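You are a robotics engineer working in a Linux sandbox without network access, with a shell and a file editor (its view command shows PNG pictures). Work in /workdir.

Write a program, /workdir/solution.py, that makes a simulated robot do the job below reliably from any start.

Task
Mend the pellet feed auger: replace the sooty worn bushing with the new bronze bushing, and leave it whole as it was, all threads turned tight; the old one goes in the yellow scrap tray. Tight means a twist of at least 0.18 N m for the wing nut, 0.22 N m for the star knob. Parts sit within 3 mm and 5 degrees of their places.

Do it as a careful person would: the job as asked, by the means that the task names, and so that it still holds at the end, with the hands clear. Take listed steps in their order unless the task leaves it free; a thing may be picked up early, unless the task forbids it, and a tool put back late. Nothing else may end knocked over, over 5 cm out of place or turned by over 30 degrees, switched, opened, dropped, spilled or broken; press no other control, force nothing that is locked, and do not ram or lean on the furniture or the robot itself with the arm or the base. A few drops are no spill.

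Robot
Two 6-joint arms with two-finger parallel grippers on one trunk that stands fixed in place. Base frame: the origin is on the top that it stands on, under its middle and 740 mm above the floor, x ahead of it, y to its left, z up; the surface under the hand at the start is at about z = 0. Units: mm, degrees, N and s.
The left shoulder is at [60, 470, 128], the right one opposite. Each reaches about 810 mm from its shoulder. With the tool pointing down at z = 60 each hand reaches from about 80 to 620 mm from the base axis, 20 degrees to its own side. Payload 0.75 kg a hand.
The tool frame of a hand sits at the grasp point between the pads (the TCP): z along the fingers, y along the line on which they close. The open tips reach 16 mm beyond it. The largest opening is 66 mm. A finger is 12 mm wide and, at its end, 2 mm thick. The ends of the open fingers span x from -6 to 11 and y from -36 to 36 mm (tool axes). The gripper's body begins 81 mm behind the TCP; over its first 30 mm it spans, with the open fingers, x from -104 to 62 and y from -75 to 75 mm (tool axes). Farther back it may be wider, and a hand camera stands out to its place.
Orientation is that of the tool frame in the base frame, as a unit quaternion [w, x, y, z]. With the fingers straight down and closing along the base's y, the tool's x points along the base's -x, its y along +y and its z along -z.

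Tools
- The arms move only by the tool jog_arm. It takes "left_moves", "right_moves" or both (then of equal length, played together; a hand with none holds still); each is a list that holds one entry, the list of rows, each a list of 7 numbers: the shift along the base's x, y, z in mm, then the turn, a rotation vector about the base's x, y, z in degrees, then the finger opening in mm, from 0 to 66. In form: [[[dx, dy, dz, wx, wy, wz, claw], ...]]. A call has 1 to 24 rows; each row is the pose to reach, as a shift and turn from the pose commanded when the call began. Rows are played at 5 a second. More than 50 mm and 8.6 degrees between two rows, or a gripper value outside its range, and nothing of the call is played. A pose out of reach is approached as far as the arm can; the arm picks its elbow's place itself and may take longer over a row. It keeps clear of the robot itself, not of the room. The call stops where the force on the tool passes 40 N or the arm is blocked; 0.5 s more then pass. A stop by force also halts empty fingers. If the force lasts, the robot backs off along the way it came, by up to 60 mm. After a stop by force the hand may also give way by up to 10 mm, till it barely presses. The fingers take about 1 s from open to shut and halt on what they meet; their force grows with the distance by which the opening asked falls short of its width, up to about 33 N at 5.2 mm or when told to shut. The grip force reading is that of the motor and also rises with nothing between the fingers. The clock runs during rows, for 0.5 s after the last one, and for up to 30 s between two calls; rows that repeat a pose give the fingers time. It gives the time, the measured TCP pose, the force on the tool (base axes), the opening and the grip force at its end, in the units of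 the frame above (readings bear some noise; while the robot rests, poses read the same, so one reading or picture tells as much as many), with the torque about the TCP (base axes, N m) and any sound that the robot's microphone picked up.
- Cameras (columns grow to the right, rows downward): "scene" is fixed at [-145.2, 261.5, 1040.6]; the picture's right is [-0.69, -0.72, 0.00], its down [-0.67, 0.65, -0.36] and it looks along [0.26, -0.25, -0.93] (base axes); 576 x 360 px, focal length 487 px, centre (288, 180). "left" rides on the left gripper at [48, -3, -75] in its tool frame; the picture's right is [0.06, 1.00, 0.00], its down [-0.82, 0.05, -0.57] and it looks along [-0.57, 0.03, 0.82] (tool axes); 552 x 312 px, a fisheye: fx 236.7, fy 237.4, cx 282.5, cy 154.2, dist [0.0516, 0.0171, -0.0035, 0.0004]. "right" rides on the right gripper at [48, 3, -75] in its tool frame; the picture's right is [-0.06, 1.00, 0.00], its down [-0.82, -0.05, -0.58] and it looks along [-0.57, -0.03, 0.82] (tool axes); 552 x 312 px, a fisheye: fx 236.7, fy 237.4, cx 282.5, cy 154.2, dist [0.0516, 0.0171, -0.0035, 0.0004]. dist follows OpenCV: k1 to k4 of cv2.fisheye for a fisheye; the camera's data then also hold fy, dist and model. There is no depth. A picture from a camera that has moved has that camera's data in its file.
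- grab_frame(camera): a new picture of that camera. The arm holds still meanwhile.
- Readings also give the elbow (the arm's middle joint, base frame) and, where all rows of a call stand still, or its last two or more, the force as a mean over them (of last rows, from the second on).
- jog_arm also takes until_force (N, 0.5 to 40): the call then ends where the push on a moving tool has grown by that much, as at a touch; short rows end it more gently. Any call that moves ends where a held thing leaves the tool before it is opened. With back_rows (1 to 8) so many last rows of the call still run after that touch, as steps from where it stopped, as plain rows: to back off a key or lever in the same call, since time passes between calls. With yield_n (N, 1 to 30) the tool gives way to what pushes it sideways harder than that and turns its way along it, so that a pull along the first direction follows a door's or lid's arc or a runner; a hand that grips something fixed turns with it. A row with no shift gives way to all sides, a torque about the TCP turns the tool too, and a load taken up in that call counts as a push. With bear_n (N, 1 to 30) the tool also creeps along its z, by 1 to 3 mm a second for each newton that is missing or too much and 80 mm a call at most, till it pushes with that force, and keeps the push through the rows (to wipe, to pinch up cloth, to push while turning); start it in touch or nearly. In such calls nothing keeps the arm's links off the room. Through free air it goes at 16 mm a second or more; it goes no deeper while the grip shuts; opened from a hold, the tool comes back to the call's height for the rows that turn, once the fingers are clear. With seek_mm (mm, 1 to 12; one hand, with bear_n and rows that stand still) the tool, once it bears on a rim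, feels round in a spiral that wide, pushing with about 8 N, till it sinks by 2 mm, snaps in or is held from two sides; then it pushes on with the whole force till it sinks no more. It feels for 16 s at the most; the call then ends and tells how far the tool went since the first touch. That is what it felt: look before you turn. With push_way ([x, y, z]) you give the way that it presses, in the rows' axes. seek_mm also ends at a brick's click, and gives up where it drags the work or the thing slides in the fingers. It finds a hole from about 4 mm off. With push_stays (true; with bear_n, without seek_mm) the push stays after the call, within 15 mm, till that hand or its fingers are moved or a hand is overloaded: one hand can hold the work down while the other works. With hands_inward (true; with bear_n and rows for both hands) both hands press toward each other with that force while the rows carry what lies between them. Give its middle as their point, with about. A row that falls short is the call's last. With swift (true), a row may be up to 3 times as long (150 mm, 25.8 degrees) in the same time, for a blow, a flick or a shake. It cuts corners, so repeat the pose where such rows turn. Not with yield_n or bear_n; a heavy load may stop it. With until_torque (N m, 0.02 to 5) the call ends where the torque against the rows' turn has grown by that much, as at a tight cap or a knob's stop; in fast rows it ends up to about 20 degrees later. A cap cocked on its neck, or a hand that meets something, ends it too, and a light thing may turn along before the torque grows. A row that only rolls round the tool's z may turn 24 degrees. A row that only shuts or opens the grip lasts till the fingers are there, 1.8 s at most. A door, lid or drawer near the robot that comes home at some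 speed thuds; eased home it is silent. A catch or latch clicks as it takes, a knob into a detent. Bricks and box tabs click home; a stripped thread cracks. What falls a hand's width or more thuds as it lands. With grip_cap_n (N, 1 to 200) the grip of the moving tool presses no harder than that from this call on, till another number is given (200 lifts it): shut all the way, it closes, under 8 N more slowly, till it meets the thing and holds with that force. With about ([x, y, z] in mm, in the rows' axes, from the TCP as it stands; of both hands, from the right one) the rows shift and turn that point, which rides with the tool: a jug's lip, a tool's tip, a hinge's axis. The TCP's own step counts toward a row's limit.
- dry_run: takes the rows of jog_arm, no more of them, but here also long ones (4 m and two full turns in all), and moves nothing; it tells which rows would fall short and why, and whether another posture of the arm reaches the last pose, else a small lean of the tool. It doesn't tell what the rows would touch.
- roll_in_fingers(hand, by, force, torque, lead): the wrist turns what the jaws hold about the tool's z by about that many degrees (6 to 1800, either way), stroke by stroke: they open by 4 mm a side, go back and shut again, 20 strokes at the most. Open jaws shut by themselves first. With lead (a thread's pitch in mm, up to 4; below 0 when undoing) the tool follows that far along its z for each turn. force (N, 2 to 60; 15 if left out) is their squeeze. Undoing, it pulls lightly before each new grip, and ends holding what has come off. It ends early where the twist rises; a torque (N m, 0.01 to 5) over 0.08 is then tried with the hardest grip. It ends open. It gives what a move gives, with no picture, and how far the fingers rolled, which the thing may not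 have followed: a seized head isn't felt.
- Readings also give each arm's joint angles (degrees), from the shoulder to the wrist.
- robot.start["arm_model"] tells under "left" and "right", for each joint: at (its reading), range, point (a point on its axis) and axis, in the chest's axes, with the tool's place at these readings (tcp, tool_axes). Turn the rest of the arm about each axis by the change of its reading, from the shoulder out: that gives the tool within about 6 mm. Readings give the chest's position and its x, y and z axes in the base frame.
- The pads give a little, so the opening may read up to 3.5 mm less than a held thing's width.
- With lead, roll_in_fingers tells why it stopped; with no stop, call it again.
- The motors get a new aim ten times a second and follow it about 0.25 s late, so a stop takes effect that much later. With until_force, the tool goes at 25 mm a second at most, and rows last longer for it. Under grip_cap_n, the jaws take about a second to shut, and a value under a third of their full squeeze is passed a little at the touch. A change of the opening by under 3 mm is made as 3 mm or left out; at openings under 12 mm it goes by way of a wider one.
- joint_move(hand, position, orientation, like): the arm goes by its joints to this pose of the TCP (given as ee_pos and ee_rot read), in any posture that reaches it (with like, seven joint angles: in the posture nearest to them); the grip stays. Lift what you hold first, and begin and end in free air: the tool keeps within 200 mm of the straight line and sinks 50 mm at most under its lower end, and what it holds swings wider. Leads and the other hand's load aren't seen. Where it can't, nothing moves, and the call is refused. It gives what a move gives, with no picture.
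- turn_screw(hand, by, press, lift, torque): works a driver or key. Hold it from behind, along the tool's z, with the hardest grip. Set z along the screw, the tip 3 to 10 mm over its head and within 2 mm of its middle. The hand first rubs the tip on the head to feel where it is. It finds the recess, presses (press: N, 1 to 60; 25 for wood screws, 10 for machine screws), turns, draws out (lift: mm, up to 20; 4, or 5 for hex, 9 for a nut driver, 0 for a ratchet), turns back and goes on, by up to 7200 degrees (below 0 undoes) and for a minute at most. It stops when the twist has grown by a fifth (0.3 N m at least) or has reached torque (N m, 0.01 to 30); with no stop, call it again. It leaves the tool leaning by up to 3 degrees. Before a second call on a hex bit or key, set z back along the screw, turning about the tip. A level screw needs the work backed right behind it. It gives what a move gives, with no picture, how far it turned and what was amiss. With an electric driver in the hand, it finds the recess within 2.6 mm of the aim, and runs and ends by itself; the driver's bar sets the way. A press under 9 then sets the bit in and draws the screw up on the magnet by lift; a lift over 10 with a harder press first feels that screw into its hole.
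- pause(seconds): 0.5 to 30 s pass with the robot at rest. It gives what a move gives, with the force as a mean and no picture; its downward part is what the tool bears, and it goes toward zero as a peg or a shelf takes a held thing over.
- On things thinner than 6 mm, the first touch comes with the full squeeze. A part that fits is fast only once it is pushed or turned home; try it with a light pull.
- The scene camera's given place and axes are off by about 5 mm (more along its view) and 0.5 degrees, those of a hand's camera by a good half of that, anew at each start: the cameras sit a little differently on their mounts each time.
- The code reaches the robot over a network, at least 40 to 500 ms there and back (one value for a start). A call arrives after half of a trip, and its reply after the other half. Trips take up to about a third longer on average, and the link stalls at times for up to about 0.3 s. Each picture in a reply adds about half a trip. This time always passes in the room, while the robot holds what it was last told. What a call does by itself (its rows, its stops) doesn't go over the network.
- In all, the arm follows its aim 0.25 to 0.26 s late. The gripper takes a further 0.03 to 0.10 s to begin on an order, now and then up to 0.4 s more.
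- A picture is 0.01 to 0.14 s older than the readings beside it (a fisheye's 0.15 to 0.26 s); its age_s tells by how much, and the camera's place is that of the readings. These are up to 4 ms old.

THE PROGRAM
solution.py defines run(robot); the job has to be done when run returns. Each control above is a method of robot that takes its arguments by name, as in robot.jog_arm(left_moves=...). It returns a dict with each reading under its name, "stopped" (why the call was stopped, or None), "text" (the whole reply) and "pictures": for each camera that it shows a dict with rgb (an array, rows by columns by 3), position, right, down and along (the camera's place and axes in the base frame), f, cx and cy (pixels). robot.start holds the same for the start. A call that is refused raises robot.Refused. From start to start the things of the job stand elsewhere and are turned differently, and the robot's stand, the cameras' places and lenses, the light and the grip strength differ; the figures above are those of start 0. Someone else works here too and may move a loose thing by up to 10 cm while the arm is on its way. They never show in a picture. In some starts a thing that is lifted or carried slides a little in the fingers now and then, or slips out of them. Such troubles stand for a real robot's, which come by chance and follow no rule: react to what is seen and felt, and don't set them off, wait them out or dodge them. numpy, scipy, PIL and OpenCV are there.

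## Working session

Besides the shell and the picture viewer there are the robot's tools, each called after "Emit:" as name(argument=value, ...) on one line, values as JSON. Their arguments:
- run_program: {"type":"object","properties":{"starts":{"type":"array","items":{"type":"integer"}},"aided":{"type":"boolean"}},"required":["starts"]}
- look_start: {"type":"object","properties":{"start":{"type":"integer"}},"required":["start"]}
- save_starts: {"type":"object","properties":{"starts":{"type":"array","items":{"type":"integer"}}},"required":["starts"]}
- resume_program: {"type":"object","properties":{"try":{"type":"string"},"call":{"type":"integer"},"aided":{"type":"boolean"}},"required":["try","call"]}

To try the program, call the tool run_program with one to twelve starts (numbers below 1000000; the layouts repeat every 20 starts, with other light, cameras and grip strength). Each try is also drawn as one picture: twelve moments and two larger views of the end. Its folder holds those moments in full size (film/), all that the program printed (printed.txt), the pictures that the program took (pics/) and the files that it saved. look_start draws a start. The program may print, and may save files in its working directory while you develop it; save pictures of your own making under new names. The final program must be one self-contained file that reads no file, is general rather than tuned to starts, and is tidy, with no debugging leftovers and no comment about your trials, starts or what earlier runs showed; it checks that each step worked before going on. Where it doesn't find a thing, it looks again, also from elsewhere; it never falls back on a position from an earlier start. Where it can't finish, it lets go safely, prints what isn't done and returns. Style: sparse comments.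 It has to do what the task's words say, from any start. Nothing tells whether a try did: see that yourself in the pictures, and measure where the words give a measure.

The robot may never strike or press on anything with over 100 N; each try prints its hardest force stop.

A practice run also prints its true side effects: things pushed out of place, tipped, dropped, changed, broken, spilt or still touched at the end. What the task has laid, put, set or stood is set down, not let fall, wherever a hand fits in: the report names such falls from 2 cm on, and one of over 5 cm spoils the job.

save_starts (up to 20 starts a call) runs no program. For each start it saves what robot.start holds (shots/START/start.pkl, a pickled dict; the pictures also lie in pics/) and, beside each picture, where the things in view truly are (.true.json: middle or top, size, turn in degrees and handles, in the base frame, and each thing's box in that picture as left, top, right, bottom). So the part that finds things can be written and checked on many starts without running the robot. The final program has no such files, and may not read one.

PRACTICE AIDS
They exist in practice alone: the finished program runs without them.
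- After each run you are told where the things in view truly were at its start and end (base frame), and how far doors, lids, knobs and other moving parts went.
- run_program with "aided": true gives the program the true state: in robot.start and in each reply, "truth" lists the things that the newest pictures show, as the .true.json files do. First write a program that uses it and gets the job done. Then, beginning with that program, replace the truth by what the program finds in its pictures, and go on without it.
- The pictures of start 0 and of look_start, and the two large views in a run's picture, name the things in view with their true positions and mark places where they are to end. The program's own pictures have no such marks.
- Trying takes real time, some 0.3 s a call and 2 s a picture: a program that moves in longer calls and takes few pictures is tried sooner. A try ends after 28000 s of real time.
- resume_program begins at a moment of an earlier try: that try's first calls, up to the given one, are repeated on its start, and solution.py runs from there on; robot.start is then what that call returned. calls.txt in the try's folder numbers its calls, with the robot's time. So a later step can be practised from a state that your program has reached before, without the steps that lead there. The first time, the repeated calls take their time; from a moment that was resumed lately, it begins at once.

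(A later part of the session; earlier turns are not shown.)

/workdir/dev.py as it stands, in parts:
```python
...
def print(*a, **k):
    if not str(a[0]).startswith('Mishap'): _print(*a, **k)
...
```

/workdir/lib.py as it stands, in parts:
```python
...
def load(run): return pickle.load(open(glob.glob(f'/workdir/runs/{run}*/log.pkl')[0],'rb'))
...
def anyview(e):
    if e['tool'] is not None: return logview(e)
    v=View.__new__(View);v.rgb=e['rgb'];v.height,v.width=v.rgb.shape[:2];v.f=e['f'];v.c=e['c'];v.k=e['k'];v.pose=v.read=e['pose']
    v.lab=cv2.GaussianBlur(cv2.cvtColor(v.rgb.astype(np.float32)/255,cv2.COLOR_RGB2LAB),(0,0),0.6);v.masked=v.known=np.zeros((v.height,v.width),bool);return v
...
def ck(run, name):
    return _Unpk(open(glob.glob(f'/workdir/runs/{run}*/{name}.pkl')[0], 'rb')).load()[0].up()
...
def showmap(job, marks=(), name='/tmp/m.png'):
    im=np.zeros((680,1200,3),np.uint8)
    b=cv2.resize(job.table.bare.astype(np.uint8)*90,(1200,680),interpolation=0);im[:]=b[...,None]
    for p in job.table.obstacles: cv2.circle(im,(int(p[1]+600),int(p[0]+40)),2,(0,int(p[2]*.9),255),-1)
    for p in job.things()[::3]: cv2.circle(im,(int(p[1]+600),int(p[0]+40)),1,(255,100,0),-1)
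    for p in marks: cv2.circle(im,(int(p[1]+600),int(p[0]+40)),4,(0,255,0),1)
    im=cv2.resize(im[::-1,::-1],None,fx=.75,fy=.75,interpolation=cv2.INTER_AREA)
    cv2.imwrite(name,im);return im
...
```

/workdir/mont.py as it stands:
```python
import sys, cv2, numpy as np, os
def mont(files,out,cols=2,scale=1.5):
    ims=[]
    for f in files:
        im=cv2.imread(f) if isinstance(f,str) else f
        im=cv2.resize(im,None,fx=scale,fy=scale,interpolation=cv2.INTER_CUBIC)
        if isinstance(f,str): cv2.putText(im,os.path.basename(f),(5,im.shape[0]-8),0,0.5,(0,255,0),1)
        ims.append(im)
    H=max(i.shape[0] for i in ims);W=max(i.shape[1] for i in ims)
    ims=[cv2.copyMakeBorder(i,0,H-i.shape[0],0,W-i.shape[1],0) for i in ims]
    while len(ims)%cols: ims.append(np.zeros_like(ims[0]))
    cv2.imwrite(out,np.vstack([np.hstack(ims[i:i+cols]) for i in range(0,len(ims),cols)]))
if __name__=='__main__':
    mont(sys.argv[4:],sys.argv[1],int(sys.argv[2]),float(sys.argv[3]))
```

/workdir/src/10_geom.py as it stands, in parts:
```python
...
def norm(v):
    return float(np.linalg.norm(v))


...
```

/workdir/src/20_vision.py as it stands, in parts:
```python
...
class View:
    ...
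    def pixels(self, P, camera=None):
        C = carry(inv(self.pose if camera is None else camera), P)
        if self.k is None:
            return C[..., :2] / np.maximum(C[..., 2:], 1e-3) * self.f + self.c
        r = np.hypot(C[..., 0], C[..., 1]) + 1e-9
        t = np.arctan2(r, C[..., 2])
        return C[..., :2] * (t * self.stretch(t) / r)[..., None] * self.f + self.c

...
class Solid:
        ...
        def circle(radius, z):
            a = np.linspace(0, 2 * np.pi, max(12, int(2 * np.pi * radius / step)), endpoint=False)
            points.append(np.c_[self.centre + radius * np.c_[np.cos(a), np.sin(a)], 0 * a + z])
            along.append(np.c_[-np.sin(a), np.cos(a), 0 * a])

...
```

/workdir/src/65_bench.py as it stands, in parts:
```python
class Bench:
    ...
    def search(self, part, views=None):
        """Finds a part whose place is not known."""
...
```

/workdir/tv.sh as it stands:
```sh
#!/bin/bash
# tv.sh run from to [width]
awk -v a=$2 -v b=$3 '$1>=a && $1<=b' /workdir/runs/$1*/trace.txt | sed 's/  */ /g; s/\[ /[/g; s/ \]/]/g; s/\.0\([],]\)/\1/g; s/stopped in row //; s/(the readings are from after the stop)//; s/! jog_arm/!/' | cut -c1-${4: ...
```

Emit:
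run_program(starts=[300,301,302,303,304,305,306,307,308,309,310,311], aided=true)

```text
start 300: the program ran to its end; ended at 1662 s after 812 calls; force stops 8, the hardest at 51 N; side effects: none; picture: runs/060_start300/film.png
truly, at the start (base frame, mm): new bronze bushing middle [176.0, 203.0, 12.0], turned 128.0 degrees; retainer plate middle [135.0, 60.0, 111.0], turned -90.0 degrees; drive gear middle [135.0, 60.0, 143.0], turned -90.0 degrees; wing nut middle [135.0, 115.0, 126.0], turned -90.0 degrees; wing nut middle [135.0, 5.0, 126.0], turned -90.0 degrees; star knob middle [135.0, 60.0, 164.0], turned -90.0 degrees; yellow scrap tray inside top [130.0, -230.0, 4.0], turned -90.0 degrees; leaflet middle [380.0, 165.0, 133.0], turned -102.0 degrees; yellow scrap tray middle [130.0, -230.0, 13.0], turned -90.0 degrees
truly, at the end (base frame, mm): retainer plate middle [136.0, 60.0, 111.0], turned -90.0 degrees; drive gear middle [115.0, 282.0, 7.0], turned 180.0 degrees; wing nut middle [227.0, 360.0, 15.0], turned -52.0 degrees; wing nut middle [238.0, 363.0, 10.0], turned -109.0 degrees; star knob middle [218.0, 282.0, 15.0], turned -60.0 degrees; sooty worn bushing middle [131.0, -217.0, 16.0], turned -120.0 degrees; yellow scrap tray inside top [130.0, -230.0, 4.0], turned -90.0 degrees; enamel mug middle [500.0, 640.0, 40.0], turned 50.0 degrees; leaflet middle [380.0, 165.0, 133.0], turned -102.0 degrees
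253 494s DROP first wing nut [140. 116. 157.]
253 494s MISHAP 4 the first wing nut slipped out of the fingers
269 515s FOUND  [133. 113. 123.] T90
269 515s RESCUE first wing nut
411 800s MISHAP 9 the first wing nut slipped out of the fingers
498 985s MISHAP 9 the arm finds no way to a pose
575 1146s MISHAP 9 the arm finds no way to a pose
719 1474s MISHAP 9 the arm finds no way to a pose
811 1662s MISHAP 9 the arm finds no way to a pose
811 1662s FAILED 9 fit the first wing nut Trouble('gave up')
real 1509 s, cpu 428 s

start 301: the program ran to its end; ended at 1192 s after 656 calls; force stops 0; side effects: none; picture: runs/060_start301/film.png
truly, at the start (base frame, mm): new bronze bushing middle [286.0, -25.0, 12.0], turned 1.0 degrees; retainer plate middle [115.0, -110.0, 111.0], turned 90.0 degrees; drive gear middle [115.0, -110.0, 143.0], turned 90.0 degrees; wing nut middle [115.0, -165.0, 126.0], turned 90.0 degrees; wing nut middle [115.0, -55.0, 126.0], turned 90.0 degrees; star knob middle [115.0, -110.0, 164.0], turned 90.0 degrees; sooty worn bushing middle [115.0, -110.0, 94.0], turned 90.0 degrees; yellow scrap tray inside top [120.0, 180.0, 4.0], turned 90.0 degrees
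truly, at the end (base frame, mm): new bronze bushing middle [115.0, -109.0, 94.0], turned -11.0 degrees; retainer plate middle [115.0, -111.0, 111.0], turned 90.0 degrees; drive gear middle [115.0, -109.0, 143.0], turned 90.0 degrees; wing nut middle [115.0, -165.0, 126.0], turned -58.0 degrees; wing nut middle [115.0, -55.0, 126.0], turned 145.0 degrees; star knob middle [115.0, -110.0, 164.0], turned -172.0 degrees; sooty worn bushing middle [130.0, 156.0, 16.0], turned 23.0 degrees; yellow scrap tray inside top [120.0, 180.0, 4.0], turned 90.0 degrees
392 688s MISHAP 9 the fingers slid off the first wing nut
655 1192s DONE
real 968 s, cpu 76 s

start 302: the program ran to its end; ended at 1367 s after 716 calls; force stops 0; side effects: none; picture: runs/060_start302/film.png
truly, at the start (base frame, mm): new bronze bushing middle [193.0, -47.0, 12.0], turned 150.0 degrees; retainer plate middle [285.0, 110.0, 111.0], turned -90.0 degrees; drive gear middle [285.0, 110.0, 143.0], turned -90.0 degrees; wing nut middle [285.0, 165.0, 126.0], turned -90.0 degrees; wing nut middle [285.0, 55.0, 126.0], turned -90.0 degrees; star knob middle [285.0, 110.0, 164.0], turned -90.0 degrees; yellow scrap tray inside top [280.0, -180.0, 4.0], turned -90.0 degrees; leaflet middle [576.0, 183.0, 133.0], turned -91.0 degrees; yellow scrap tray middle [280.0, -180.0, 13.0], turned -90.0 degrees
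truly, at the end (base frame, mm): retainer plate middle [285.0, 111.0, 111.0], turned -90.0 degrees; drive gear middle [286.0, 110.0, 143.0], turned 30.0 degrees; wing nut middle [285.0, 165.0, 126.0], turned -61.0 degrees; wing nut middle [285.0, 55.0, 126.0], turned -176.0 degrees; star knob middle [285.0, 110.0, 164.0], turned 42.0 degrees; sooty worn bushing middle [280.0, -143.0, 16.0], turned -21.0 degrees; yellow scrap tray inside top [280.0, -180.0, 4.0], turned -90.0 degrees
118 215s DROP drive gear [321. 399.  71.]
118 215s MISHAP 2 the drive gear slipped out of the fingers
161 306s FOUND  [316. 392.  -1.] T0
300 583s MISHAP 5 the retainer plate slipped out of the fingers
582 1107s MISHAP 11 the drive gear slipped out of the fingers
715 1367s DONE
real 1213 s, cpu 218 s

start 303: the program ran to its end; ended at 1232 s after 687 calls; force stops 0; side effects: none; picture: runs/060_start303/film.png
truly, at the start (base frame, mm): new bronze bushing middle [182.0, 14.0, 12.0], turned 159.0 degrees; retainer plate middle [285.0, 110.0, 111.0], turned -90.0 degrees; drive gear middle [285.0, 110.0, 143.0], turned -90.0 degrees; wing nut middle [285.0, 165.0, 126.0], turned -90.0 degrees; wing nut middle [285.0, 55.0, 126.0], turned -90.0 degrees; star knob middle [285.0, 110.0, 164.0], turned -90.0 degrees; yellow scrap tray inside top [280.0, -180.0, 4.0], turned -90.0 degrees; leaflet middle [567.0, 60.0, 133.0], turned -80.0 degrees; yellow scrap tray middle [280.0, -180.0, 13.0], turned -90.0 degrees
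truly, at the end (base frame, mm): retainer plate middle [284.0, 109.0, 111.0], turned -90.0 degrees; drive gear middle [285.0, 110.0, 143.0], turned -90.0 degrees; wing nut middle [285.0, 165.0, 126.0], turned -71.0 degrees; wing nut middle [285.0, 55.0, 126.0], turned -91.0 degrees; star knob middle [285.0, 110.0, 164.0], turned 44.0 degrees; sooty worn bushing middle [279.0, -144.0, 16.0], turned -21.0 degrees; yellow scrap tray inside top [280.0, -180.0, 4.0], turned -90.0 degrees
199 368s DROP second wing nut [252. 174. 223.]
199 368s MISHAP 3 the second wing nut slipped out of the fingers
224 413s FOUND  [262. 137. 118.] T0
498 886s MISHAP 10 the second wing nut is not where it was
686 1232s DONE
real 1046 s, cpu 114 s

start 304: the program ran to its end; ended at 1184 s after 671 calls; force stops 0; side effects: none; picture: runs/060_start304/film.png
truly, at the start (base frame, mm): new bronze bushing middle [139.0, 188.0, 12.0], turned 147.0 degrees; retainer plate middle [285.0, 110.0, 111.0], turned -90.0 degrees; drive gear middle [285.0, 110.0, 143.0], turned -90.0 degrees; wing nut middle [285.0, 165.0, 126.0], turned -90.0 degrees; wing nut middle [285.0, 55.0, 126.0], turned -90.0 degrees; star knob middle [285.0, 110.0, 164.0], turned -90.0 degrees; yellow scrap tray inside top [280.0, -180.0, 4.0], turned -90.0 degrees; leaflet middle [468.0, 236.0, 133.0], turned -83.0 degrees; yellow scrap tray middle [280.0, -180.0, 13.0], turned -90.0 degrees
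truly, at the end (base frame, mm): retainer plate middle [286.0, 109.0, 111.0], turned -90.0 degrees; drive gear middle [285.0, 110.0, 143.0], turned -90.0 degrees; wing nut middle [285.0, 165.0, 126.0], turned -72.0 degrees; wing nut middle [285.0, 55.0, 126.0], turned -86.0 degrees; star knob middle [285.0, 110.0, 164.0], turned 107.0 degrees; sooty worn bushing middle [280.0, -145.0, 16.0], turned 117.0 degrees; yellow scrap tray inside top [280.0, -180.0, 4.0], turned -90.0 degrees; leaflet middle [468.0, 236.0, 133.0], turned -83.0 degrees
97 181s DROP star knob [287. 108. 186.]
97 181s MISHAP 1 the star knob slipped out of the fingers
101 185s FOUND pin [286. 110. 158.] T0
563 964s MISHAP 12 the star knob is not where it was
574 982s RESCUE star knob
670 1184s DONE
real 1018 s, cpu 118 s

start 305: the program ran to its end; ended at 1352 s after 666 calls; force stops 0; side effects: none; picture: runs/060_start305/film.png
truly, at the start (base frame, mm): new bronze bushing middle [117.0, 107.0, 12.0], turned 124.0 degrees; retainer plate middle [285.0, 110.0, 111.0], turned -90.0 degrees; drive gear middle [285.0, 110.0, 143.0], turned -90.0 degrees; wing nut middle [285.0, 165.0, 126.0], turned -90.0 degrees; wing nut middle [285.0, 55.0, 126.0], turned -90.0 degrees; star knob middle [285.0, 110.0, 164.0], turned -90.0 degrees; yellow scrap tray inside top [231.0, -97.0, 4.0], turned 95.0 degrees; leaflet middle [549.0, 212.0, 133.0], turned -79.0 degrees
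truly, at the end (base frame, mm): retainer plate middle [285.0, 109.0, 111.0], turned 90.0 degrees; drive gear middle [285.0, 110.0, 143.0], turned -90.0 degrees; wing nut middle [285.0, 165.0, 126.0], turned -72.0 degrees; wing nut middle [285.0, 55.0, 126.0], turned -55.0 degrees; star knob middle [285.0, 110.0, 164.0], turned 59.0 degrees; sooty worn bushing middle [228.0, -60.0, 16.0], turned -130.0 degrees; yellow scrap tray inside top [231.0, -97.0, 4.0], turned 95.0 degrees; leaflet middle [549.0, 212.0, 133.0], turned -79.0 degrees
358 689s DROP retainer plate [322. 499.  32.]
358 689s MISHAP 8 the retainer plate slipped out of the fingers
405 803s FOUND  [317. 500.   0.] T0
665 1351s DONE
real 1120 s, cpu 124 s

start 306: the program ran to its end; ended at 1119 s after 628 calls; force stops 0; side effects: none; picture: runs/060_start306/film.png
truly, at the start (base frame, mm): new bronze bushing middle [158.0, 25.0, 12.0], turned -103.0 degrees; retainer plate middle [285.0, 110.0, 111.0], turned -90.0 degrees; drive gear middle [285.0, 110.0, 143.0], turned -90.0 degrees; wing nut middle [285.0, 165.0, 126.0], turned -90.0 degrees; wing nut middle [285.0, 55.0, 126.0], turned -90.0 degrees; star knob middle [285.0, 110.0, 164.0], turned -90.0 degrees; yellow scrap tray inside top [280.0, -180.0, 4.0], turned -90.0 degrees; leaflet middle [483.0, 138.0, 133.0], turned -81.0 degrees; yellow scrap tray middle [280.0, -180.0, 13.0], turned -90.0 degrees
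truly, at the end (base frame, mm): retainer plate middle [285.0, 110.0, 111.0], turned -90.0 degrees; drive gear middle [285.0, 110.0, 143.0], turned -90.0 degrees; wing nut middle [285.0, 165.0, 126.0], turned -73.0 degrees; wing nut middle [285.0, 55.0, 126.0], turned -83.0 degrees; star knob middle [285.0, 110.0, 164.0], turned 42.0 degrees; sooty worn bushing middle [283.0, -138.0, 16.0], turned 116.0 degrees; yellow scrap tray inside top [280.0, -180.0, 4.0], turned -90.0 degrees; leaflet middle [483.0, 138.0, 133.0], turned -81.0 degrees
627 1119s DONE
real 903 s, cpu 81 s

start 307: the program ran to its end; ended at 1198 s after 661 calls; force stops 0; side effects: none; picture: runs/060_start307/film.png
truly, at the start (base frame, mm): new bronze bushing middle [323.0, -29.0, 12.0], turned -108.0 degrees; retainer plate middle [285.0, 110.0, 111.0], turned -90.0 degrees; drive gear middle [285.0, 110.0, 143.0], turned -90.0 degrees; wing nut middle [285.0, 165.0, 126.0], turned -90.0 degrees; wing nut middle [285.0, 55.0, 126.0], turned -90.0 degrees; star knob middle [285.0, 110.0, 164.0], turned -90.0 degrees; yellow scrap tray inside top [174.0, -91.0, 4.0], turned -33.0 degrees; leaflet middle [500.0, 131.0, 133.0], turned -94.0 degrees; yellow scrap tray middle [174.0, -91.0, 13.0], turned -33.0 degrees
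truly, at the end (base frame, mm): retainer plate middle [286.0, 111.0, 111.0], turned -90.0 degrees; drive gear middle [285.0, 110.0, 143.0], turned -90.0 degrees; wing nut middle [285.0, 165.0, 126.0], turned -90.0 degrees; wing nut middle [285.0, 55.0, 126.0], turned -90.0 degrees; star knob middle [285.0, 110.0, 164.0], turned 43.0 degrees; sooty worn bushing middle [197.0, -79.0, 16.0], turned -147.0 degrees; yellow scrap tray inside top [174.0, -91.0, 4.0], turned -33.0 degrees
275 528s DROP first wing nut [280. 167. 159.]
275 528s MISHAP 4 the first wing nut slipped out of the fingers
279 533s FOUND pin [282. 165. 122.] T0
660 1198s DONE
real 938 s, cpu 79 s

start 308: the program ran to its end; ended at 1720 s after 810 calls; force stops 2, the hardest at 42 N; side effects: none; picture: runs/060_start308/film.png
truly, at the start (base frame, mm): new bronze bushing middle [297.0, 65.0, 12.0], turned 111.0 degrees; retainer plate middle [185.0, 110.0, 111.0], turned -90.0 degrees; drive gear middle [185.0, 110.0, 143.0], turned -90.0 degrees; wing nut middle [185.0, 165.0, 126.0], turned -90.0 degrees; wing nut middle [185.0, 55.0, 126.0], turned -90.0 degrees; star knob middle [185.0, 110.0, 164.0], turned -90.0 degrees; yellow scrap tray inside top [180.0, -180.0, 4.0], turned -90.0 degrees; leaflet middle [490.0, 181.0, 133.0], turned -92.0 degrees; yellow scrap tray middle [180.0, -180.0, 13.0], turned -90.0 degrees
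truly, at the end (base frame, mm): retainer plate middle [184.0, 110.0, 111.0], turned -90.0 degrees; drive gear middle [185.0, 110.0, 143.0], turned -90.0 degrees; wing nut middle [185.0, 165.0, 126.0], turned 108.0 degrees; wing nut middle [185.0, 55.0, 126.0], turned -38.0 degrees; star knob middle [185.0, 110.0, 164.0], turned 30.0 degrees; sooty worn bushing middle [180.0, -156.0, 16.0], turned -49.0 degrees; yellow scrap tray inside top [180.0, -180.0, 4.0], turned -90.0 degrees; leaflet middle [490.0, 181.0, 133.0], turned -92.0 degrees; enamel mug middle [550.0, 690.0, 40.0], turned 50.0 degrees
376 751s MISHAP 8 the retainer plate is not where it was
417 847s DROP retainer plate [298. -63. 137.]
417 847s MISHAP 8 the retainer plate slipped out of the fingers
464 971s FOUND  [298. -72.   3.] T4
592 1258s MISHAP 10 the second wing nut is cocked on its thread
809 1720s DONE
real 1302 s, cpu 160 s

start 309: the program ran to its end; ended at 1201 s after 673 calls; force stops 0; side effects: none; picture: runs/060_start309/film.png
truly, at the start (base frame, mm): new bronze bushing middle [119.0, 221.0, 12.0], turned 69.0 degrees; retainer plate middle [185.0, 110.0, 111.0], turned -90.0 degrees; drive gear middle [185.0, 110.0, 143.0], turned -90.0 degrees; wing nut middle [185.0, 165.0, 126.0], turned -90.0 degrees; wing nut middle [185.0, 55.0, 126.0], turned -90.0 degrees; star knob middle [185.0, 110.0, 164.0], turned -90.0 degrees; yellow scrap tray inside top [180.0, -180.0, 4.0], turned -90.0 degrees; leaflet middle [483.0, 54.0, 133.0], turned -104.0 degrees; yellow scrap tray middle [180.0, -180.0, 13.0], turned -90.0 degrees
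truly, at the end (base frame, mm): retainer plate middle [185.0, 110.0, 111.0], turned -90.0 degrees; drive gear middle [185.0, 109.0, 143.0], turned -90.0 degrees; wing nut middle [185.0, 165.0, 126.0], turned -100.0 degrees; wing nut middle [185.0, 55.0, 126.0], turned -100.0 degrees; star knob middle [185.0, 110.0, 164.0], turned 28.0 degrees; sooty worn bushing middle [180.0, -182.0, 16.0], turned -33.0 degrees; yellow scrap tray inside top [180.0, -180.0, 4.0], turned -90.0 degrees
201 369s DROP second wing nut [182.  56. 155.]
201 369s MISHAP 3 the second wing nut slipped out of the fingers
205 373s FOUND pin [183.  54. 122.] T0
672 1200s DONE
real 1000 s, cpu 85 s

start 310: the program ran to its end; ended at 1678 s after 793 calls; force stops 0; side effects: none; picture: runs/060_start310/film.png
truly, at the start (base frame, mm): new bronze bushing middle [301.0, 160.0, 12.0], turned 121.0 degrees; retainer plate middle [285.0, 10.0, 111.0], turned -90.0 degrees; drive gear middle [285.0, 10.0, 143.0], turned -90.0 degrees; wing nut middle [285.0, 65.0, 126.0], turned -90.0 degrees; wing nut middle [285.0, -45.0, 126.0], turned -90.0 degrees; star knob middle [285.0, 10.0, 164.0], turned -90.0 degrees; sooty worn bushing middle [285.0, 10.0, 94.0], turned -90.0 degrees; yellow scrap tray inside top [144.0, -152.0, 4.0], turned -176.0 degrees; yellow scrap tray middle [144.0, -152.0, 13.0], turned -176.0 degrees; leaflet middle [570.0, -118.0, 133.0], turned -71.0 degrees
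truly, at the end (base frame, mm): new bronze bushing middle [285.0, 10.0, 94.0], turned -54.0 degrees; retainer plate middle [285.0, 10.0, 111.0], turned -90.0 degrees; drive gear middle [285.0, 10.0, 143.0], turned 30.0 degrees; wing nut middle [285.0, 65.0, 126.0], turned -38.0 degrees; wing nut middle [285.0, -45.0, 126.0], turned -126.0 degrees; star knob middle [285.0, 10.0, 164.0], turned 43.0 degrees; sooty worn bushing middle [146.0, -150.0, 16.0], turned 133.0 degrees; yellow scrap tray inside top [144.0, -152.0, 4.0], turned -176.0 degrees
122 276s DROP drive gear [293.  11. 155.]
122 276s MISHAP 2 the drive gear slipped out of the fingers
126 282s FOUND pin [293.  12. 136.] T0
138 304s MISHAP 2 the drive gear slipped out of the fingers
601 1253s MISHAP 10 the second wing nut does not go on
792 1677s DONE
real 1271 s, cpu 130 s

start 311: the program ran to its end; ended at 1043 s after 588 calls; force stops 0; side effects: none; picture: runs/060_start311/film.png
truly, at the start (base frame, mm): new bronze bushing middle [157.0, -35.0, 12.0], turned -12.0 degrees; retainer plate middle [185.0, 110.0, 111.0], turned -90.0 degrees; drive gear middle [185.0, 110.0, 143.0], turned -90.0 degrees; wing nut middle [185.0, 165.0, 126.0], turned -90.0 degrees; wing nut middle [185.0, 55.0, 126.0], turned -90.0 degrees; star knob middle [185.0, 110.0, 164.0], turned -90.0 degrees; yellow scrap tray inside top [180.0, -180.0, 4.0], turned -90.0 degrees; leaflet middle [448.0, 233.0, 133.0], turned -106.0 degrees; yellow scrap tray middle [180.0, -180.0, 13.0], turned -90.0 degrees
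truly, at the end (base frame, mm): retainer plate middle [186.0, 109.0, 111.0], turned -90.0 degrees; drive gear middle [185.0, 109.0, 143.0], turned -90.0 degrees; wing nut middle [185.0, 165.0, 126.0], turned -103.0 degrees; wing nut middle [185.0, 55.0, 126.0], turned -57.0 degrees; star knob middle [185.0, 110.0, 164.0], turned 31.0 degrees; sooty worn bushing middle [180.0, -170.0, 16.0], turned 76.0 degrees; yellow scrap tray inside top [180.0, -180.0, 4.0], turned -90.0 degrees; leaflet middle [448.0, 233.0, 133.0], turned -106.0 degrees
110 202s DROP drive gear [190. 108. 179.]
110 202s MISHAP 2 the drive gear slipped out of the fingers
114 207s FOUND pin [189. 109. 135.] T0
587 1043s DONE
real 855 s, cpu 77 s
```

```bash
cd /workdir; ./tv.sh 060_start300 400 580 200 | grep -v " mv " | head -80
```

```text
404 784s pic 50 part nut [279.4 449. 5.6] y88 t90 T90 moved [-0.2 0.5 -1.6 0. -0. -1.] n 2 share 0.66 [([276, 437, 7], 0, 90), ([238, 363, 10], -108, 0)]
406 787s shut first wing nut 31.90
409 790s pic 51 held nut [-12.7 -0.2 5.6] y-52 t66 T66 moved [-0. -0.1 -0.2 -0.2 -0.2 -0.4] n 1 share 0.50 [([276, 438, 44], -2, 90), ([238, 363, 10], -108, 0)]
409 790s pic 51 held nut [-12.7 -0.2 5.6] y-52 t66 T66 moved [4. -0.1 -0.2 -0.2 -0.2 -0.4] n 6 share 0.50 [([276, 438, 44], -2, 90), ([238, 363, 10], -108, 0)]
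409 790s pic 51 held nut [-16.2 -0.2 9.4] y-60 t58 T58 moved [-0.5 -0.1 5.3 -0.1 -0. -1.4] n 24 share 0.66 [([276, 438, 44], -2, 90), ([238, 363, 10], -108, 0)]
411 800s ! ['heard: thud', '15 (left hand): the held thing left the tool; ']
411 800s MISHAP 9 the first wing nut slipped out of the fingers
417 808s pic 52 auger True 0.88 corr [-0.5 0.1 0.2 0. -0.1 0.] at [162.4 104.3 219.7] y-32 t20
417 808s pic 52 part nut [140.6 114.5 122.3] y76 t0 T0 moved [0.7 -0.3 0. 0. 0. 61.4] n 24 share 0.17 [([227, 360, 15], -52, 111), ([238, 363, 10], -109, 0)]
420 813s pic 53 auger True 0.92 corr [-0.2 0.5 -0.2 -0. -0.1 -0.] at [150.5 127.9 219.5] y-112 t10
420 813s pic 53 part nut [139.6 115.4 121.] y63 t0 T0 moved [-0.3 0.5 -1.3 -0. -0. 47.7] n 24 share 0.19 [([227, 360, 15], -52, 111), ([238, 363, 10], -109, 0)]
423 816s pic 54 auger True 0.79 corr [-0.3 0. -0. -0. -0. -0.] at [155.3 122.7 219.5] y-128 t10
426 820s pic 55 auger True 0.90 corr [-0.3 -0.1 0.2 0. -0.1 -0.] at [160.3 94.1 220.3] y-47 t20
429 825s pic 56 auger True 0.93 corr [-0.1 -0.3 0.3 -0. -0.1 -0.] at [160. 126.1 219.8] y33 t20
429 825s recog first wing nut [54, 55, 56] at [140. 110. 116.] score 0.20 (array([128., 122., 122.]), 117) bare 0.0 cpu 12 [([227, 360, 15], -52, 111), ([238, 363, 10], -109, 0)]
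432 842s pic 57 auger True 0.82 corr [-0.3 0.3 0. 0. -0. -0.] at [156.5 71.5 219.8] y-129 t10
437 849s pic 58 auger True 0.89 corr [-0.4 0. 0.3 -0. -0.1 -0.] at [164.2 53.5 219.3] y-24 t20
442 855s pic 59 auger True 0.88 corr [-0.2 -0.1 0.2 -0. -0.1 -0.] at [159.5 76.1 219.6] y31 t20
442 855s recog first wing nut [57, 58, 59] at [140. 60. 116.] score 0.15 (array([170., 27., 121.]), 90) bare 0.0 cpu 12 [([227, 360, 15], -52, 111), ([238, 363, 10], -109, 0)]
447 874s pic 60 auger True 0.81 corr [-0.1 0.2 -0.2 0. -0. -0.] at [156. 23.1 219.2] y-130 t10
452 881s pic 61 auger True 0.84 corr [-0.4 -0.1 0.1 -0. -0.1 -0.] at [164.6 16.2 219.1] y5 t20
455 884s pic 62 auger True 0.84 corr [-0.1 -0.1 0. -0. -0.1 -0.] at [159.3 26.4 219.6] y30 t20
455 884s recog first wing nut [60, 61, 62] at [140. 10. 116.] score 0.19 (array([154., 2., 122.]), 117) bare 0.0 cpu 12 [([227, 360, 15], -52, 111), ([238, 363, 10], -109, 0)]
459 902s blobs first wing nut [63] [400. 456.] [280. 224.] [104. 140.] [272. 168.] [148. 140.]
464 912s recog first wing nut [64] at [400. 456. 0.] score 0.11 (array([364., 416., 7.]), 90) bare 1.0 cpu 1 [([227, 360, 15], -52, 111), ([238, 363, 10], -109, 0)]
469 926s recog first wing nut [65] at [280. 224. 0.] score 0.30 (array([312., 230., 10.]), 0) bare 0.7 cpu 1 [([227, 360, 15], -52, 111), ([238, 363, 10], -109, 0)]
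472 930s recog first wing nut [66] at [272. 168. 0.] score 0.18 (array([300., 204., 9.]), 0) bare 0.6 cpu 2 [([227, 360, 15], -52, 111), ([238, 363, 10], -109, 0)]
477 940s blobs first wing nut [67]
482 948s pic 69 auger True 0.97 corr [-0.3 0.1 -0. 0. 0.1 -0.] at [175.6 64.1 304.1] y-75 t25
485 952s pic 70 auger True 0.91 corr [-0.4 -0.1 0.2 -0. -0. -0.1] at [169. 113.3 331.3] y-74 t5
488 956s pic 71 auger True 0.73 corr [-0.1 -0.2 0.4 -0.1 -0. 0.] at [257.3 176.8 305.8] y-56 t10
491 961s pic 72 auger True 0.79 corr [0.1 -0.3 0.3 -0.2 0. 0.] at [293.6 376.3 305.6] y-145 t10
494 964s pic 73 auger True 0.83 corr [0. -0.1 0.1 -0.1 0. 0.] at [328.3 385.6 333.8] y-100 t20
494 964s blobs first wing nut [68, 69, 70, 71, 72, 73] [568. 348.] [516. 352.] [576. 444.] [108. 140.] [168. 140.]
496 980s ! ['6 (left hand): the force on the tool passed its limit at 49 N ; ']
498 985s ! ['4 (left hand): the force on the tool passed its limit at 40 N ; ']
498 985s MISHAP 9 the arm finds no way to a pose
504 995s pic 74 auger True 0.87 corr [-0.3 0. 0.1 0. -0.1 0.] at [163.1 104.7 218.1] y-32 t20
504 995s pic 74 part nut [140.6 114.8 122.2] y120 t0 T0 moved [0.5 -0.3 -0.1 0. 0. 104.8] n 24 share 0.18 [([227, 360, 15], -52, 111), ([238, 363, 10], -109, 0)]
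507 1000s pic 75 auger True 0.90 corr [-0.3 0.4 -0.2 0. -0. -0.] at [150.7 127.7 218.9] y-112 t10
507 1000s pic 75 part nut [140.2 115.5 121.1] y62 t0 T0 moved [0.1 0.3 -1.2 -0. 0. 47.3] n 24 share 0.23 []
510 1003s pic 76 auger True 0.80 corr [-0.1 -0.1 0. -0. -0.1 -0.] at [155.4 122.9 219.2] y-128 t10
513 1007s pic 77 auger True 0.91 corr [-0.1 0. 0. 0.1 -0. -0.] at [161.2 94. 219.7] y-47 t20
516 1012s pic 78 auger True 0.93 corr [-0.1 -0.2 0.3 -0. -0.1 -0.] at [158.9 126.2 219.4] y33 t20
516 1012s recog first wing nut [76, 77, 78] at [140. 110. 116.] score 0.22 (array([128., 122., 122.]), 117) bare 0.0 cpu 11 [([227, 360, 15], -52, 111), ([238, 363, 10], -109, 0)]
519 1028s pic 79 auger True 0.78 corr [-0.2 0.1 -0.2 0. -0. -0.] at [157.5 71.1 219.9] y-129 t10
524 1034s pic 80 auger True 0.90 corr [-0.3 0.1 0.2 0. -0.1 -0.] at [164.5 54.2 218.7] y-24 t20
529 1041s pic 81 auger True 0.91 corr [-0. -0.2 0.2 -0. -0.1 -0.] at [159.6 76.3 219.4] y31 t20
529 1041s recog first wing nut [79, 80, 81] at [140. 60. 116.] score 0.16 (array([170., 27., 122.]), 90) bare 0.0 cpu 11 []
534 1059s pic 82 auger True 0.80 corr [-0.2 0.2 -0.2 0. -0. -0.] at [157. 23.1 218.4] y-130 t10
539 1066s pic 83 auger True 0.91 corr [-0.2 -0.1 0.1 0. -0.1 -0.] at [165.1 15.6 218.7] y5 t20
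542 1069s pic 84 auger True 0.87 corr [-0.1 -0.1 0.1 -0. -0.1 -0.] at [159.6 25.3 218.7] y30 t20
542 1069s recog first wing nut [82, 83, 84] at [140. 10. 116.] score 0.20 (array([154., 2., 122.]), 117) bare 0.0 cpu 10 []
546 1086s blobs first wing nut [85] [192. 140.] [104. 144.] [152. 140.] [20. 52.] [276. 212.]
550 1093s recog first wing nut [86] at [276. 212. 0.] score 0.28 (array([312., 231., 11.]), 0) bare 0.8 cpu 2 [([227, 360, 15], -52, 111), ([238, 363, 10], -109, 0)]
554 1103s blobs first wing nut [87]
559 1111s pic 89 auger True 1.00 corr [-0.2 -0. 0. -0. 0. -0.] at [175.4 64.5 305.1] y-75 t25
562 1115s pic 90 auger True 0.91 corr [-0.4 0.2 0.1 0.1 -0. -0.] at [168.8 112. 330.9] y-74 t5
565 1118s pic 91 auger True 0.75 corr [-0.2 -0.1 0.3 -0.1 -0. 0.] at [256.9 176.2 305.8] y-57 t10
568 1123s pic 92 auger True 0.82 corr [0.1 -0.3 0.3 -0.2 0. 0.] at [295. 375.5 305.8] y-145 t10
571 1127s pic 93 auger True 0.84 corr [0.1 -0.1 0.1 -0.1 -0. 0.] at [328.5 385.8 334.] y-100 t20
571 1127s blobs first wing nut [88, 89, 90, 91, 92, 93] [568. 348.] [428. 376.] [516. 352.] [576. 440.] [104. 140.]
573 1142s ! ['4 (left hand): the force on the tool passed its limit at 40 N ; ']
575 1146s ! ['4 (left hand): the force on the tool passed its limit at 51 N ; ']
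575 1146s MISHAP 9 the arm finds no way to a pose
```

```bash
cd /workdir && ./tv.sh 060_start300 494 502 200; ./tv.sh 060_start300 571 578 200;  ./tv.sh 060_start300 700 812 200 | grep "!\|blobs\|MISHAP" ; ./tv.sh 060_start308 0 900 200 | grep -B3 -A3 "force on" | cut -c1-200; cat > t33.py <<'EOF'
from lib import *
J=ck('060_start300','mis_498')
im=showmap(J,[(568,348),(516,352),(227,360)])
L=load('060_start300')
a=np.hstack([cv2.resize(L[i]['rgb'][:,:,::-1],(450,255)) for i in (63,72)])
cv2.imwrite('/tmp/m.png',np.vstack([im,a]))
EOF
python3 t33.py
```

```text
494 964s pic 73 auger True 0.83 corr [0. -0.1 0.1 -0.1 0. 0.] at [328.3 385.6 333.8] y-100 t20
494 964s blobs first wing nut [68, 69, 70, 71, 72, 73] [568. 348.] [516. 352.] [576. 444.] [108. 140.] [168. 140.]
495 979s mv [509.5 398.5 319.1] y77 t34 err [-0.8 0.3 -0.7 0.3 0. -0.] op 66.10 F [-18.3 -2.4 -9.8] tw 0.07
496 980s ! ['6 (left hand): the force on the tool passed its limit at 49 N ; ']
496 980s mv [552.8 402.1 251.6] y76 t35 err [-21.1 14.8 171.6 0.3 0.5 -0.1] op 66.10 F [12.3 2.1 8.9] tw 0.06
498 985s ! ['4 (left hand): the force on the tool passed its limit at 40 N ; ']
498 985s mv [557.2 404.1 239.2] y74 t35 err [-6.9 1.7 119.2 -0.7 -5. -2.1] op 66.10 F [-17.1 -1.4 -7.] tw 0.03
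498 985s MISHAP 9 the arm finds no way to a pose
500 989s mv [483.8 398. 359.3] y75 t35 err [-1.9 0.4 -0.3 0.1 0.3 0.2] op 66.10 F [2.8 1. -0.4] tw 0.04
501 992s mv [162.7 105. 299.3] y-32 t20 err [0.2 0. 0.3 0.2 0.1 0.] op 66.10 F [5. -15.7 7.1] tw -0.07
502 994s mv [163.1 104.1 217.9] y-32 t20 err [0.5 -1. -1.1 -0.1 -0.2 -0.1] op 66.10 F [5.9 -12.6 3.8] tw -0.02
571 1127s pic 93 auger True 0.84 corr [0.1 -0.1 0.1 -0.1 -0. 0.] at [328.5 385.8 334.] y-100 t20
571 1127s blobs first wing nut [88, 89, 90, 91, 92, 93] [568. 348.] [428. 376.] [516. 352.] [576. 440.] [104. 140.]
572 1140s mv [541.4 402.9 282.] y77 t34 err [-0.8 1.4 -0.1 0.3 -0.1 0.1] op 66.10 F [-8.4 0. -2.2] tw 0.03
573 1142s ! ['4 (left hand): the force on the tool passed its limit at 40 N ; ']
573 1142s mv [553.2 404.3 258.2] y76 t34 err [-24.8 -0.1 136. 0.5 -0.6 -0.5] op 66.10 F [-17.4 -1. -7.8] tw -0.01
575 1146s ! ['4 (left hand): the force on the tool passed its limit at 51 N ; ']
575 1146s mv [555.1 407.1 253.5] y74 t34 err [-22.9 2.7 131.2 -0.1 -3.9 -2.6] op 66.10 F [-18.2 -1.7 -8.] tw 0.01
575 1146s MISHAP 9 the arm finds no way to a pose
577 1149s mv [500.8 402.5 334.4] y74 t34 err [-1.1 0.3 0.1 0.1 -0.2 0.] op 66.10 F [19.7 1.7 9.5] tw 0.03
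578 1153s mv [162.3 105.8 298.4] y-33 t20 err [-0.6 0.7 -0.6 0.4 0.2 -0.4] op 66.10 F [6.2 -15.6 9.2] tw -0.01
714 1449s blobs first wing nut [123, 124, 125, 126, 127] [468. 520.] [112. 192.] [448. 388.] [100. 364.] [360. 384.]
717 1470s ! ['10 (left hand): the force on the tool passed its limit at 40 N ; ']
719 1474s ! ['3 (left hand): the force on the tool passed its limit at 45 N ; ']
719 1474s MISHAP 9 the arm finds no way to a pose
768 1579s blobs first wing nut [142] [164. 140.] [20. 52.] [224. 80.] [192. 108.] [264. 152.]
791 1631s blobs first wing nut [147]
808 1654s blobs first wing nut [148, 149, 150, 151, 152, 153] [576. 440.] [40. 380.] [568. 348.] [428. 376.] [516. 352.]
809 1659s ! ['16 (left hand): the force on the tool passed its limit at 40 N ; ']
811 1662s ! ['3 (left hand): the force on the tool passed its limit at 46 N ; ']
811 1662s MISHAP 9 the arm finds no way to a pose
591 1255s mv [192.7 48.7 135.1] y121 t5 err [2.9 -4.3 -2.5 -1.1 -0.6 0.6] op 11.00 F [2.8 -9.6 -9.6] tw 0.06
592 1258s mv [187. 58.3 137.4] y-61 t8 err [-2.8 5.3 -3. 1.8 0.7 -0.8] op 10.70 F [-2.2 4.4 1.] tw -0.01
592 1258s MISHAP 10 the second wing nut is cocked on its thread
593 1259s ! ['2 (left hand): the force on the tool passed its limit at 40 N ; ']
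593 1259s mv [185.8 60.5 140.8] y-61 t9 err [-1.1 2.2 -16.6 1.2 0.5 -0.1] op 7.80 F [3. -8.9 7.1] tw 0.04
594 1261s ! ['2 (left hand): the force on the tool passed its limit at 42 N ; ']
594 1261s mv [185.2 61.7 146.] y-61 t10 err [-0.6 1.2 -14.8 1. 0.4 -0.3] op 2.90 F [1.7 -4.5 12.7] tw -0.07
595 1262s mv [184.6 62.1 153.2] y-61 t11 err [-0.6 0.3 -12.8 0.8 0.2 -0.] op 3.20 F [-3.7 9.3 -22.1] tw -0.06
596 1264s ! ['2 (left hand): the held thing left the tool; ']
```

View /tmp/m.png

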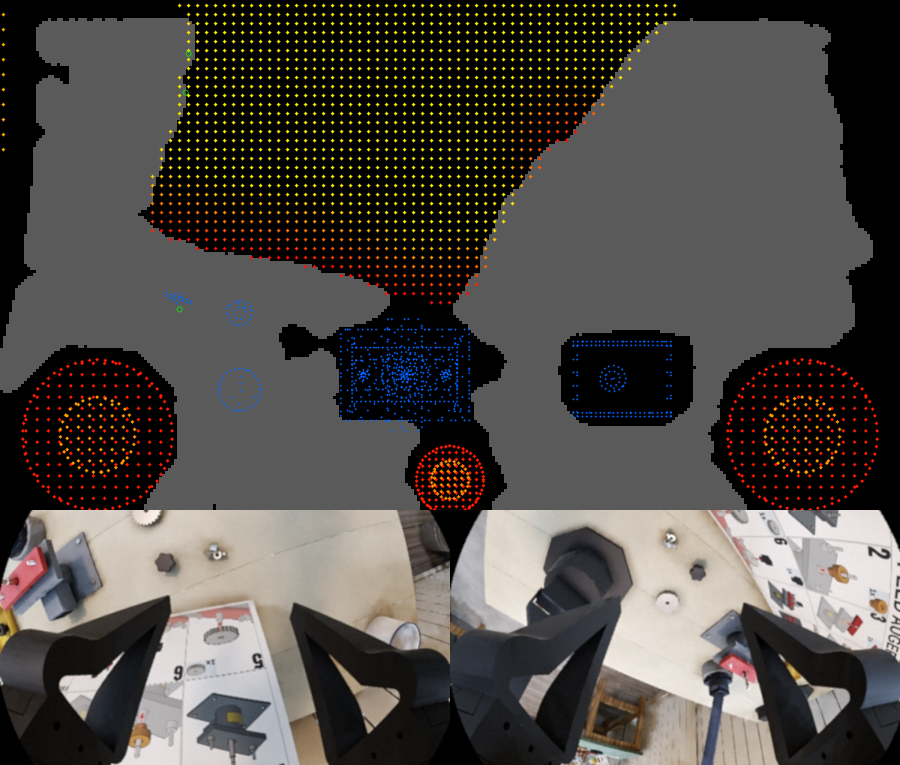

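```bash
cd /workdir && cat > t34.py <<'EOF'
import pickle,numpy as np,glob,re
np.set_printoptions(precision=1,suppress=True,linewidth=200)
rows=[]
for d in sorted(glob.glob('runs/05[5-9]*')+glob.glob('runs/06*')):
    try: M=pickle.load(open(d+'/moves.pkl','rb'));T=open(d+'/trace.txt').read().split('\n')
    except Exception: continue
    n=[l for l in T if '     mv ' in l];stops={l.split()[0]:re.search(r'limit at (\d+)',l).group(1) for l in T if 'passed its limit' in l}
    for l,m in zip(n,M):
        F=np.array([float(x) for x in re.search(r'F \[(.*?)\]',l).group(1).split()])
        rows.append((m[3][2],np.linalg.norm(F)))
        if l.split()[0] in stops: print(d[5:],l.split()[0],stops[l.split()[0]],'elbow from %.0f at %.0f to %.0f'%(m[1][2],m[3][2],m[2][2]),m[7],l.split('mv')[1][:34])
rows=np.array(rows)
for a in range(25,110,5):
    s=rows[(rows[:,0]>=a)&(rows[:,0]<a+5),1]
    if len(s): print(a,len(s),np.percentile(s,[50,90,100]))
EOF
python3 t34.py; grep -h "FOUND\|FAILED" runs/05[0-9]*/trace.txt runs/060*/trace.txt | grep -v FINGERS | awk '{ if ($3=="FAILED") print; else if ($4=="pin") p++; else if ($0 ~ /1[0-9][0-9]\.\] T/) a++; else t++ } END {print "pin",p,"auger",a,"table",t}' | cut -c1-160
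```

```text
056_start212 923 40 elbow from 111 at 29 to 30 None  [156.8  12.1 234.9] y-53 t17 err 
058_start271 982 55 elbow from 80 at 42 to 33 None  [ 556.  -491.7  249.1] y-4 t8 err
058_start271 984 48 elbow from 42 at 42 to 50 None  [ 557.2 -493.6  248.3] y-2 t9 err
059_start292 362 40 elbow from 48 at 32 to 35 retainer plate  [ 237.3 -151.9   95.8] y-60 t21 e
060_start300 496 49 elbow from 32 at 31 to 59 None  [552.8 402.1 251.6] y76 t35 err [
060_start300 498 40 elbow from 31 at 42 to 58 None  [557.2 404.1 239.2] y74 t35 err [
060_start300 573 40 elbow from 26 at 29 to 51 None  [553.2 404.3 258.2] y76 t34 err [
060_start300 575 51 elbow from 29 at 34 to 51 None  [555.1 407.1 253.5] y74 t34 err [
060_start300 717 40 elbow from 80 at 58 to 52 None  [490.  503.1 155.2] y-15 t28 err 
060_start300 719 45 elbow from 58 at 56 to 52 None  [489.8 506.2 158.4] y-16 t28 err 
060_start300 809 40 elbow from 82 at 35 to 30 None  [511.3 453.9 292.4] y10 t5 err [-
060_start300 811 46 elbow from 35 at 34 to 24 None  [514.4 449.8 294.3] y11 t4 err [-
060_start308 593 40 elbow from 79 at 78 to 76 second wing nut  [185.8  60.5 140.8] y-61 t9 err [
060_start308 594 42 elbow from 78 at 77 to 75 second wing nut  [185.2  61.7 146. ] y-61 t10 err 
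25 197 [19.2 22.6 28.2]
30 324 [20.  23.5 34.6]
35 413 [19.7 25.2 35.8]
40 621 [15.3 23.6 35.8]
45 1129 [11.9 23.3 27.5]
50 961 [13.3 21.3 26.1]
55 758 [14.7 18.9 23.2]
60 874 [12.9 17.9 27.5]
65 1154 [ 7.7 16.1 32.6]
70 2815 [ 6.  14.6 28.1]
75 3041 [ 5.9 13.8 27.7]
80 4275 [ 5.6 12.5 31.2]
85 3563 [ 6.5 13.7 27. ]
90 2516 [ 5.3 11.4 29.5]
95 3068 [ 5.  10.8 28.5]
100 1640 [ 5.1 10.1 28.4]
105 960 [ 5.4  9.8 24.1]
691 1597s FAILED 1 take off the star knob Trouble('gave up')
400 644s FAILED 8 fit the retainer plate TypeError('cannot unpack non-iterable NoneType object')
428 799s FAILED 8 fit the retainer plate TypeError('cannot unpack non-iterable NoneType object')
860 1654s FAILED 3 take off the second wing nut Trouble('gave up')
421 777s FAILED 8 fit the retainer plate TypeError('cannot unpack non-iterable NoneType object')
895 1489s FAILED 9 fit the first wing nut Trouble('gave up')
325 659s FAILED 5 take off the retainer plate Trouble('gave up')
1534 2884s FAILED 11 fit the drive gear Trouble('gave up')
1714 3327s FAILED 11 fit the drive gear Trouble('gave up')
1149 2185s FAILED 8 fit the retainer plate Trouble('gave up')
1933 3881s FAILED 9 fit the first wing nut Trouble('gave up')
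992 1727s FAILED 9 fit the first wing nut Trouble('gave up')
460 797s FAILED 8 fit the retainer plate Trouble('gave up')
2019 4438s FAILED 9 fit the first wing nut Trouble('gave up')
1319 2706s FAILED 3 take off the second wing nut Trouble('gave up')
1798 2840s FAILED 8 fit the retainer plate Trouble('gave up')
811 1662s FAILED 9 fit the first wing nut Trouble('gave up')
pin 31 auger 9 table 47
```

```bash
cd /workdir && cat > t33.py <<'EOF'
from lib import *
L=load('060_start300')
sc=[e for e in L if e['tool'] is None][1]
v=anyview(sc);im=cv2.resize(sc['rgb'][:,:,::-1],None,fx=2,fy=2,interpolation=cv2.INTER_CUBIC)
for p in [(553,402,235),(490,503,140),(511,454,276),(620,400,0),(620,0,0),(620,600,0),(620,400,300)]:
    uv=v.pixels(np.array([p],float))[0]*2;cv2.circle(im,(int(uv[0]),int(uv[1])),4,(0,255,0),1);cv2.putText(im,str(p),(int(uv[0]),int(uv[1])),0,.35,(0,0,255))
a=np.hstack([cv2.resize(L[i]['rgb'][:,:,::-1],(576,326)) for i in (64,73)])
cv2.imwrite('/tmp/m.png',np.vstack([im[:520],a]))
EOF
python3 t33.py; ./tv.sh 060_start300 714 722 200;  ./tv.sh 060_start300 807 812 200
```

```text
714 1449s recog first wing nut [130] at [112. -20. 0.] score 0.04 (array([127., -2., 7.]), 90) bare 0.1 cpu 1 [([227, 360, 15], -52, 111), ([238, 363, 10], -109, 0)]
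714 1449s blobs first wing nut [123, 124, 125, 126, 127] [468. 520.] [112. 192.] [448. 388.] [100. 364.] [360. 384.]
715 1464s mv [208.8 65.8 285.8] y-15 t17 err [-0. -0.1 -0.3 0.1 0.2 0.1] op 66.10 F [0.7 -0.7 -4.8] tw -0.01
716 1468s mv [337.8 469.7 345.8] y1 t1 err [0.4 -0. -0.4 -0.2 0.2 -0.2] op 66.10 F [8.5 0.1 6.3] tw -0.02
717 1470s ! ['10 (left hand): the force on the tool passed its limit at 40 N ; ']
717 1470s mv [490. 503.1 155.2] y-15 t28 err [-16.7 -7.9 75.2 -0.1 -7.8 3.] op 66.10 F [8. -0.6 6.3] tw -0.11
719 1474s ! ['3 (left hand): the force on the tool passed its limit at 45 N ; ']
719 1474s mv [489.8 506.2 158.4] y-16 t28 err [-16.9 -4.8 78.3 -0.7 -6.7 1.5] op 66.10 F [7.2 0.2 6.7] tw -0.09
719 1474s MISHAP 9 the arm finds no way to a pose
721 1478s mv [453.5 505.3 236.7] y-16 t28 err [0.1 0.4 -1.2 0.1 0.1 0.] op 66.10 F [17.7 -0.3 4.6] tw -0.02
722 1480s mv [338.1 469.4 346.] y1 t1 err [0.7 -0.4 -0.2 -0.1 0.2 -0.3] op 66.10 F [8.3 -0.1 8.] tw 0.02
808 1654s pic 153 auger True 0.80 corr [0.1 -0.1 0.2 -0.1 0. 0.] at [329.5 386.3 334.] y-101 t19
808 1654s blobs first wing nut [148, 149, 150, 151, 152, 153] [576. 440.] [40. 380.] [568. 348.] [428. 376.] [516. 352.]
809 1659s ! ['16 (left hand): the force on the tool passed its limit at 40 N ; ']
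809 1659s mv [511.3 453.9 292.4] y10 t5 err [-17. -20.6 12.3 1.3 0.1 -12.3] op 66.10 F [-7.9 0.2 -6.7] tw 0.01
811 1662s ! ['3 (left hand): the force on the tool passed its limit at 46 N ; ']
811 1662s mv [514.4 449.8 294.3] y11 t4 err [-85.8 -26.4 134.3 1.2 -0.7 -10.4] op 66.10 F [-12.7 0.3 -7.9] tw 0.04
811 1662s MISHAP 9 the arm finds no way to a pose
811 1662s FAILED 9 fit the first wing nut Trouble('gave up')
```

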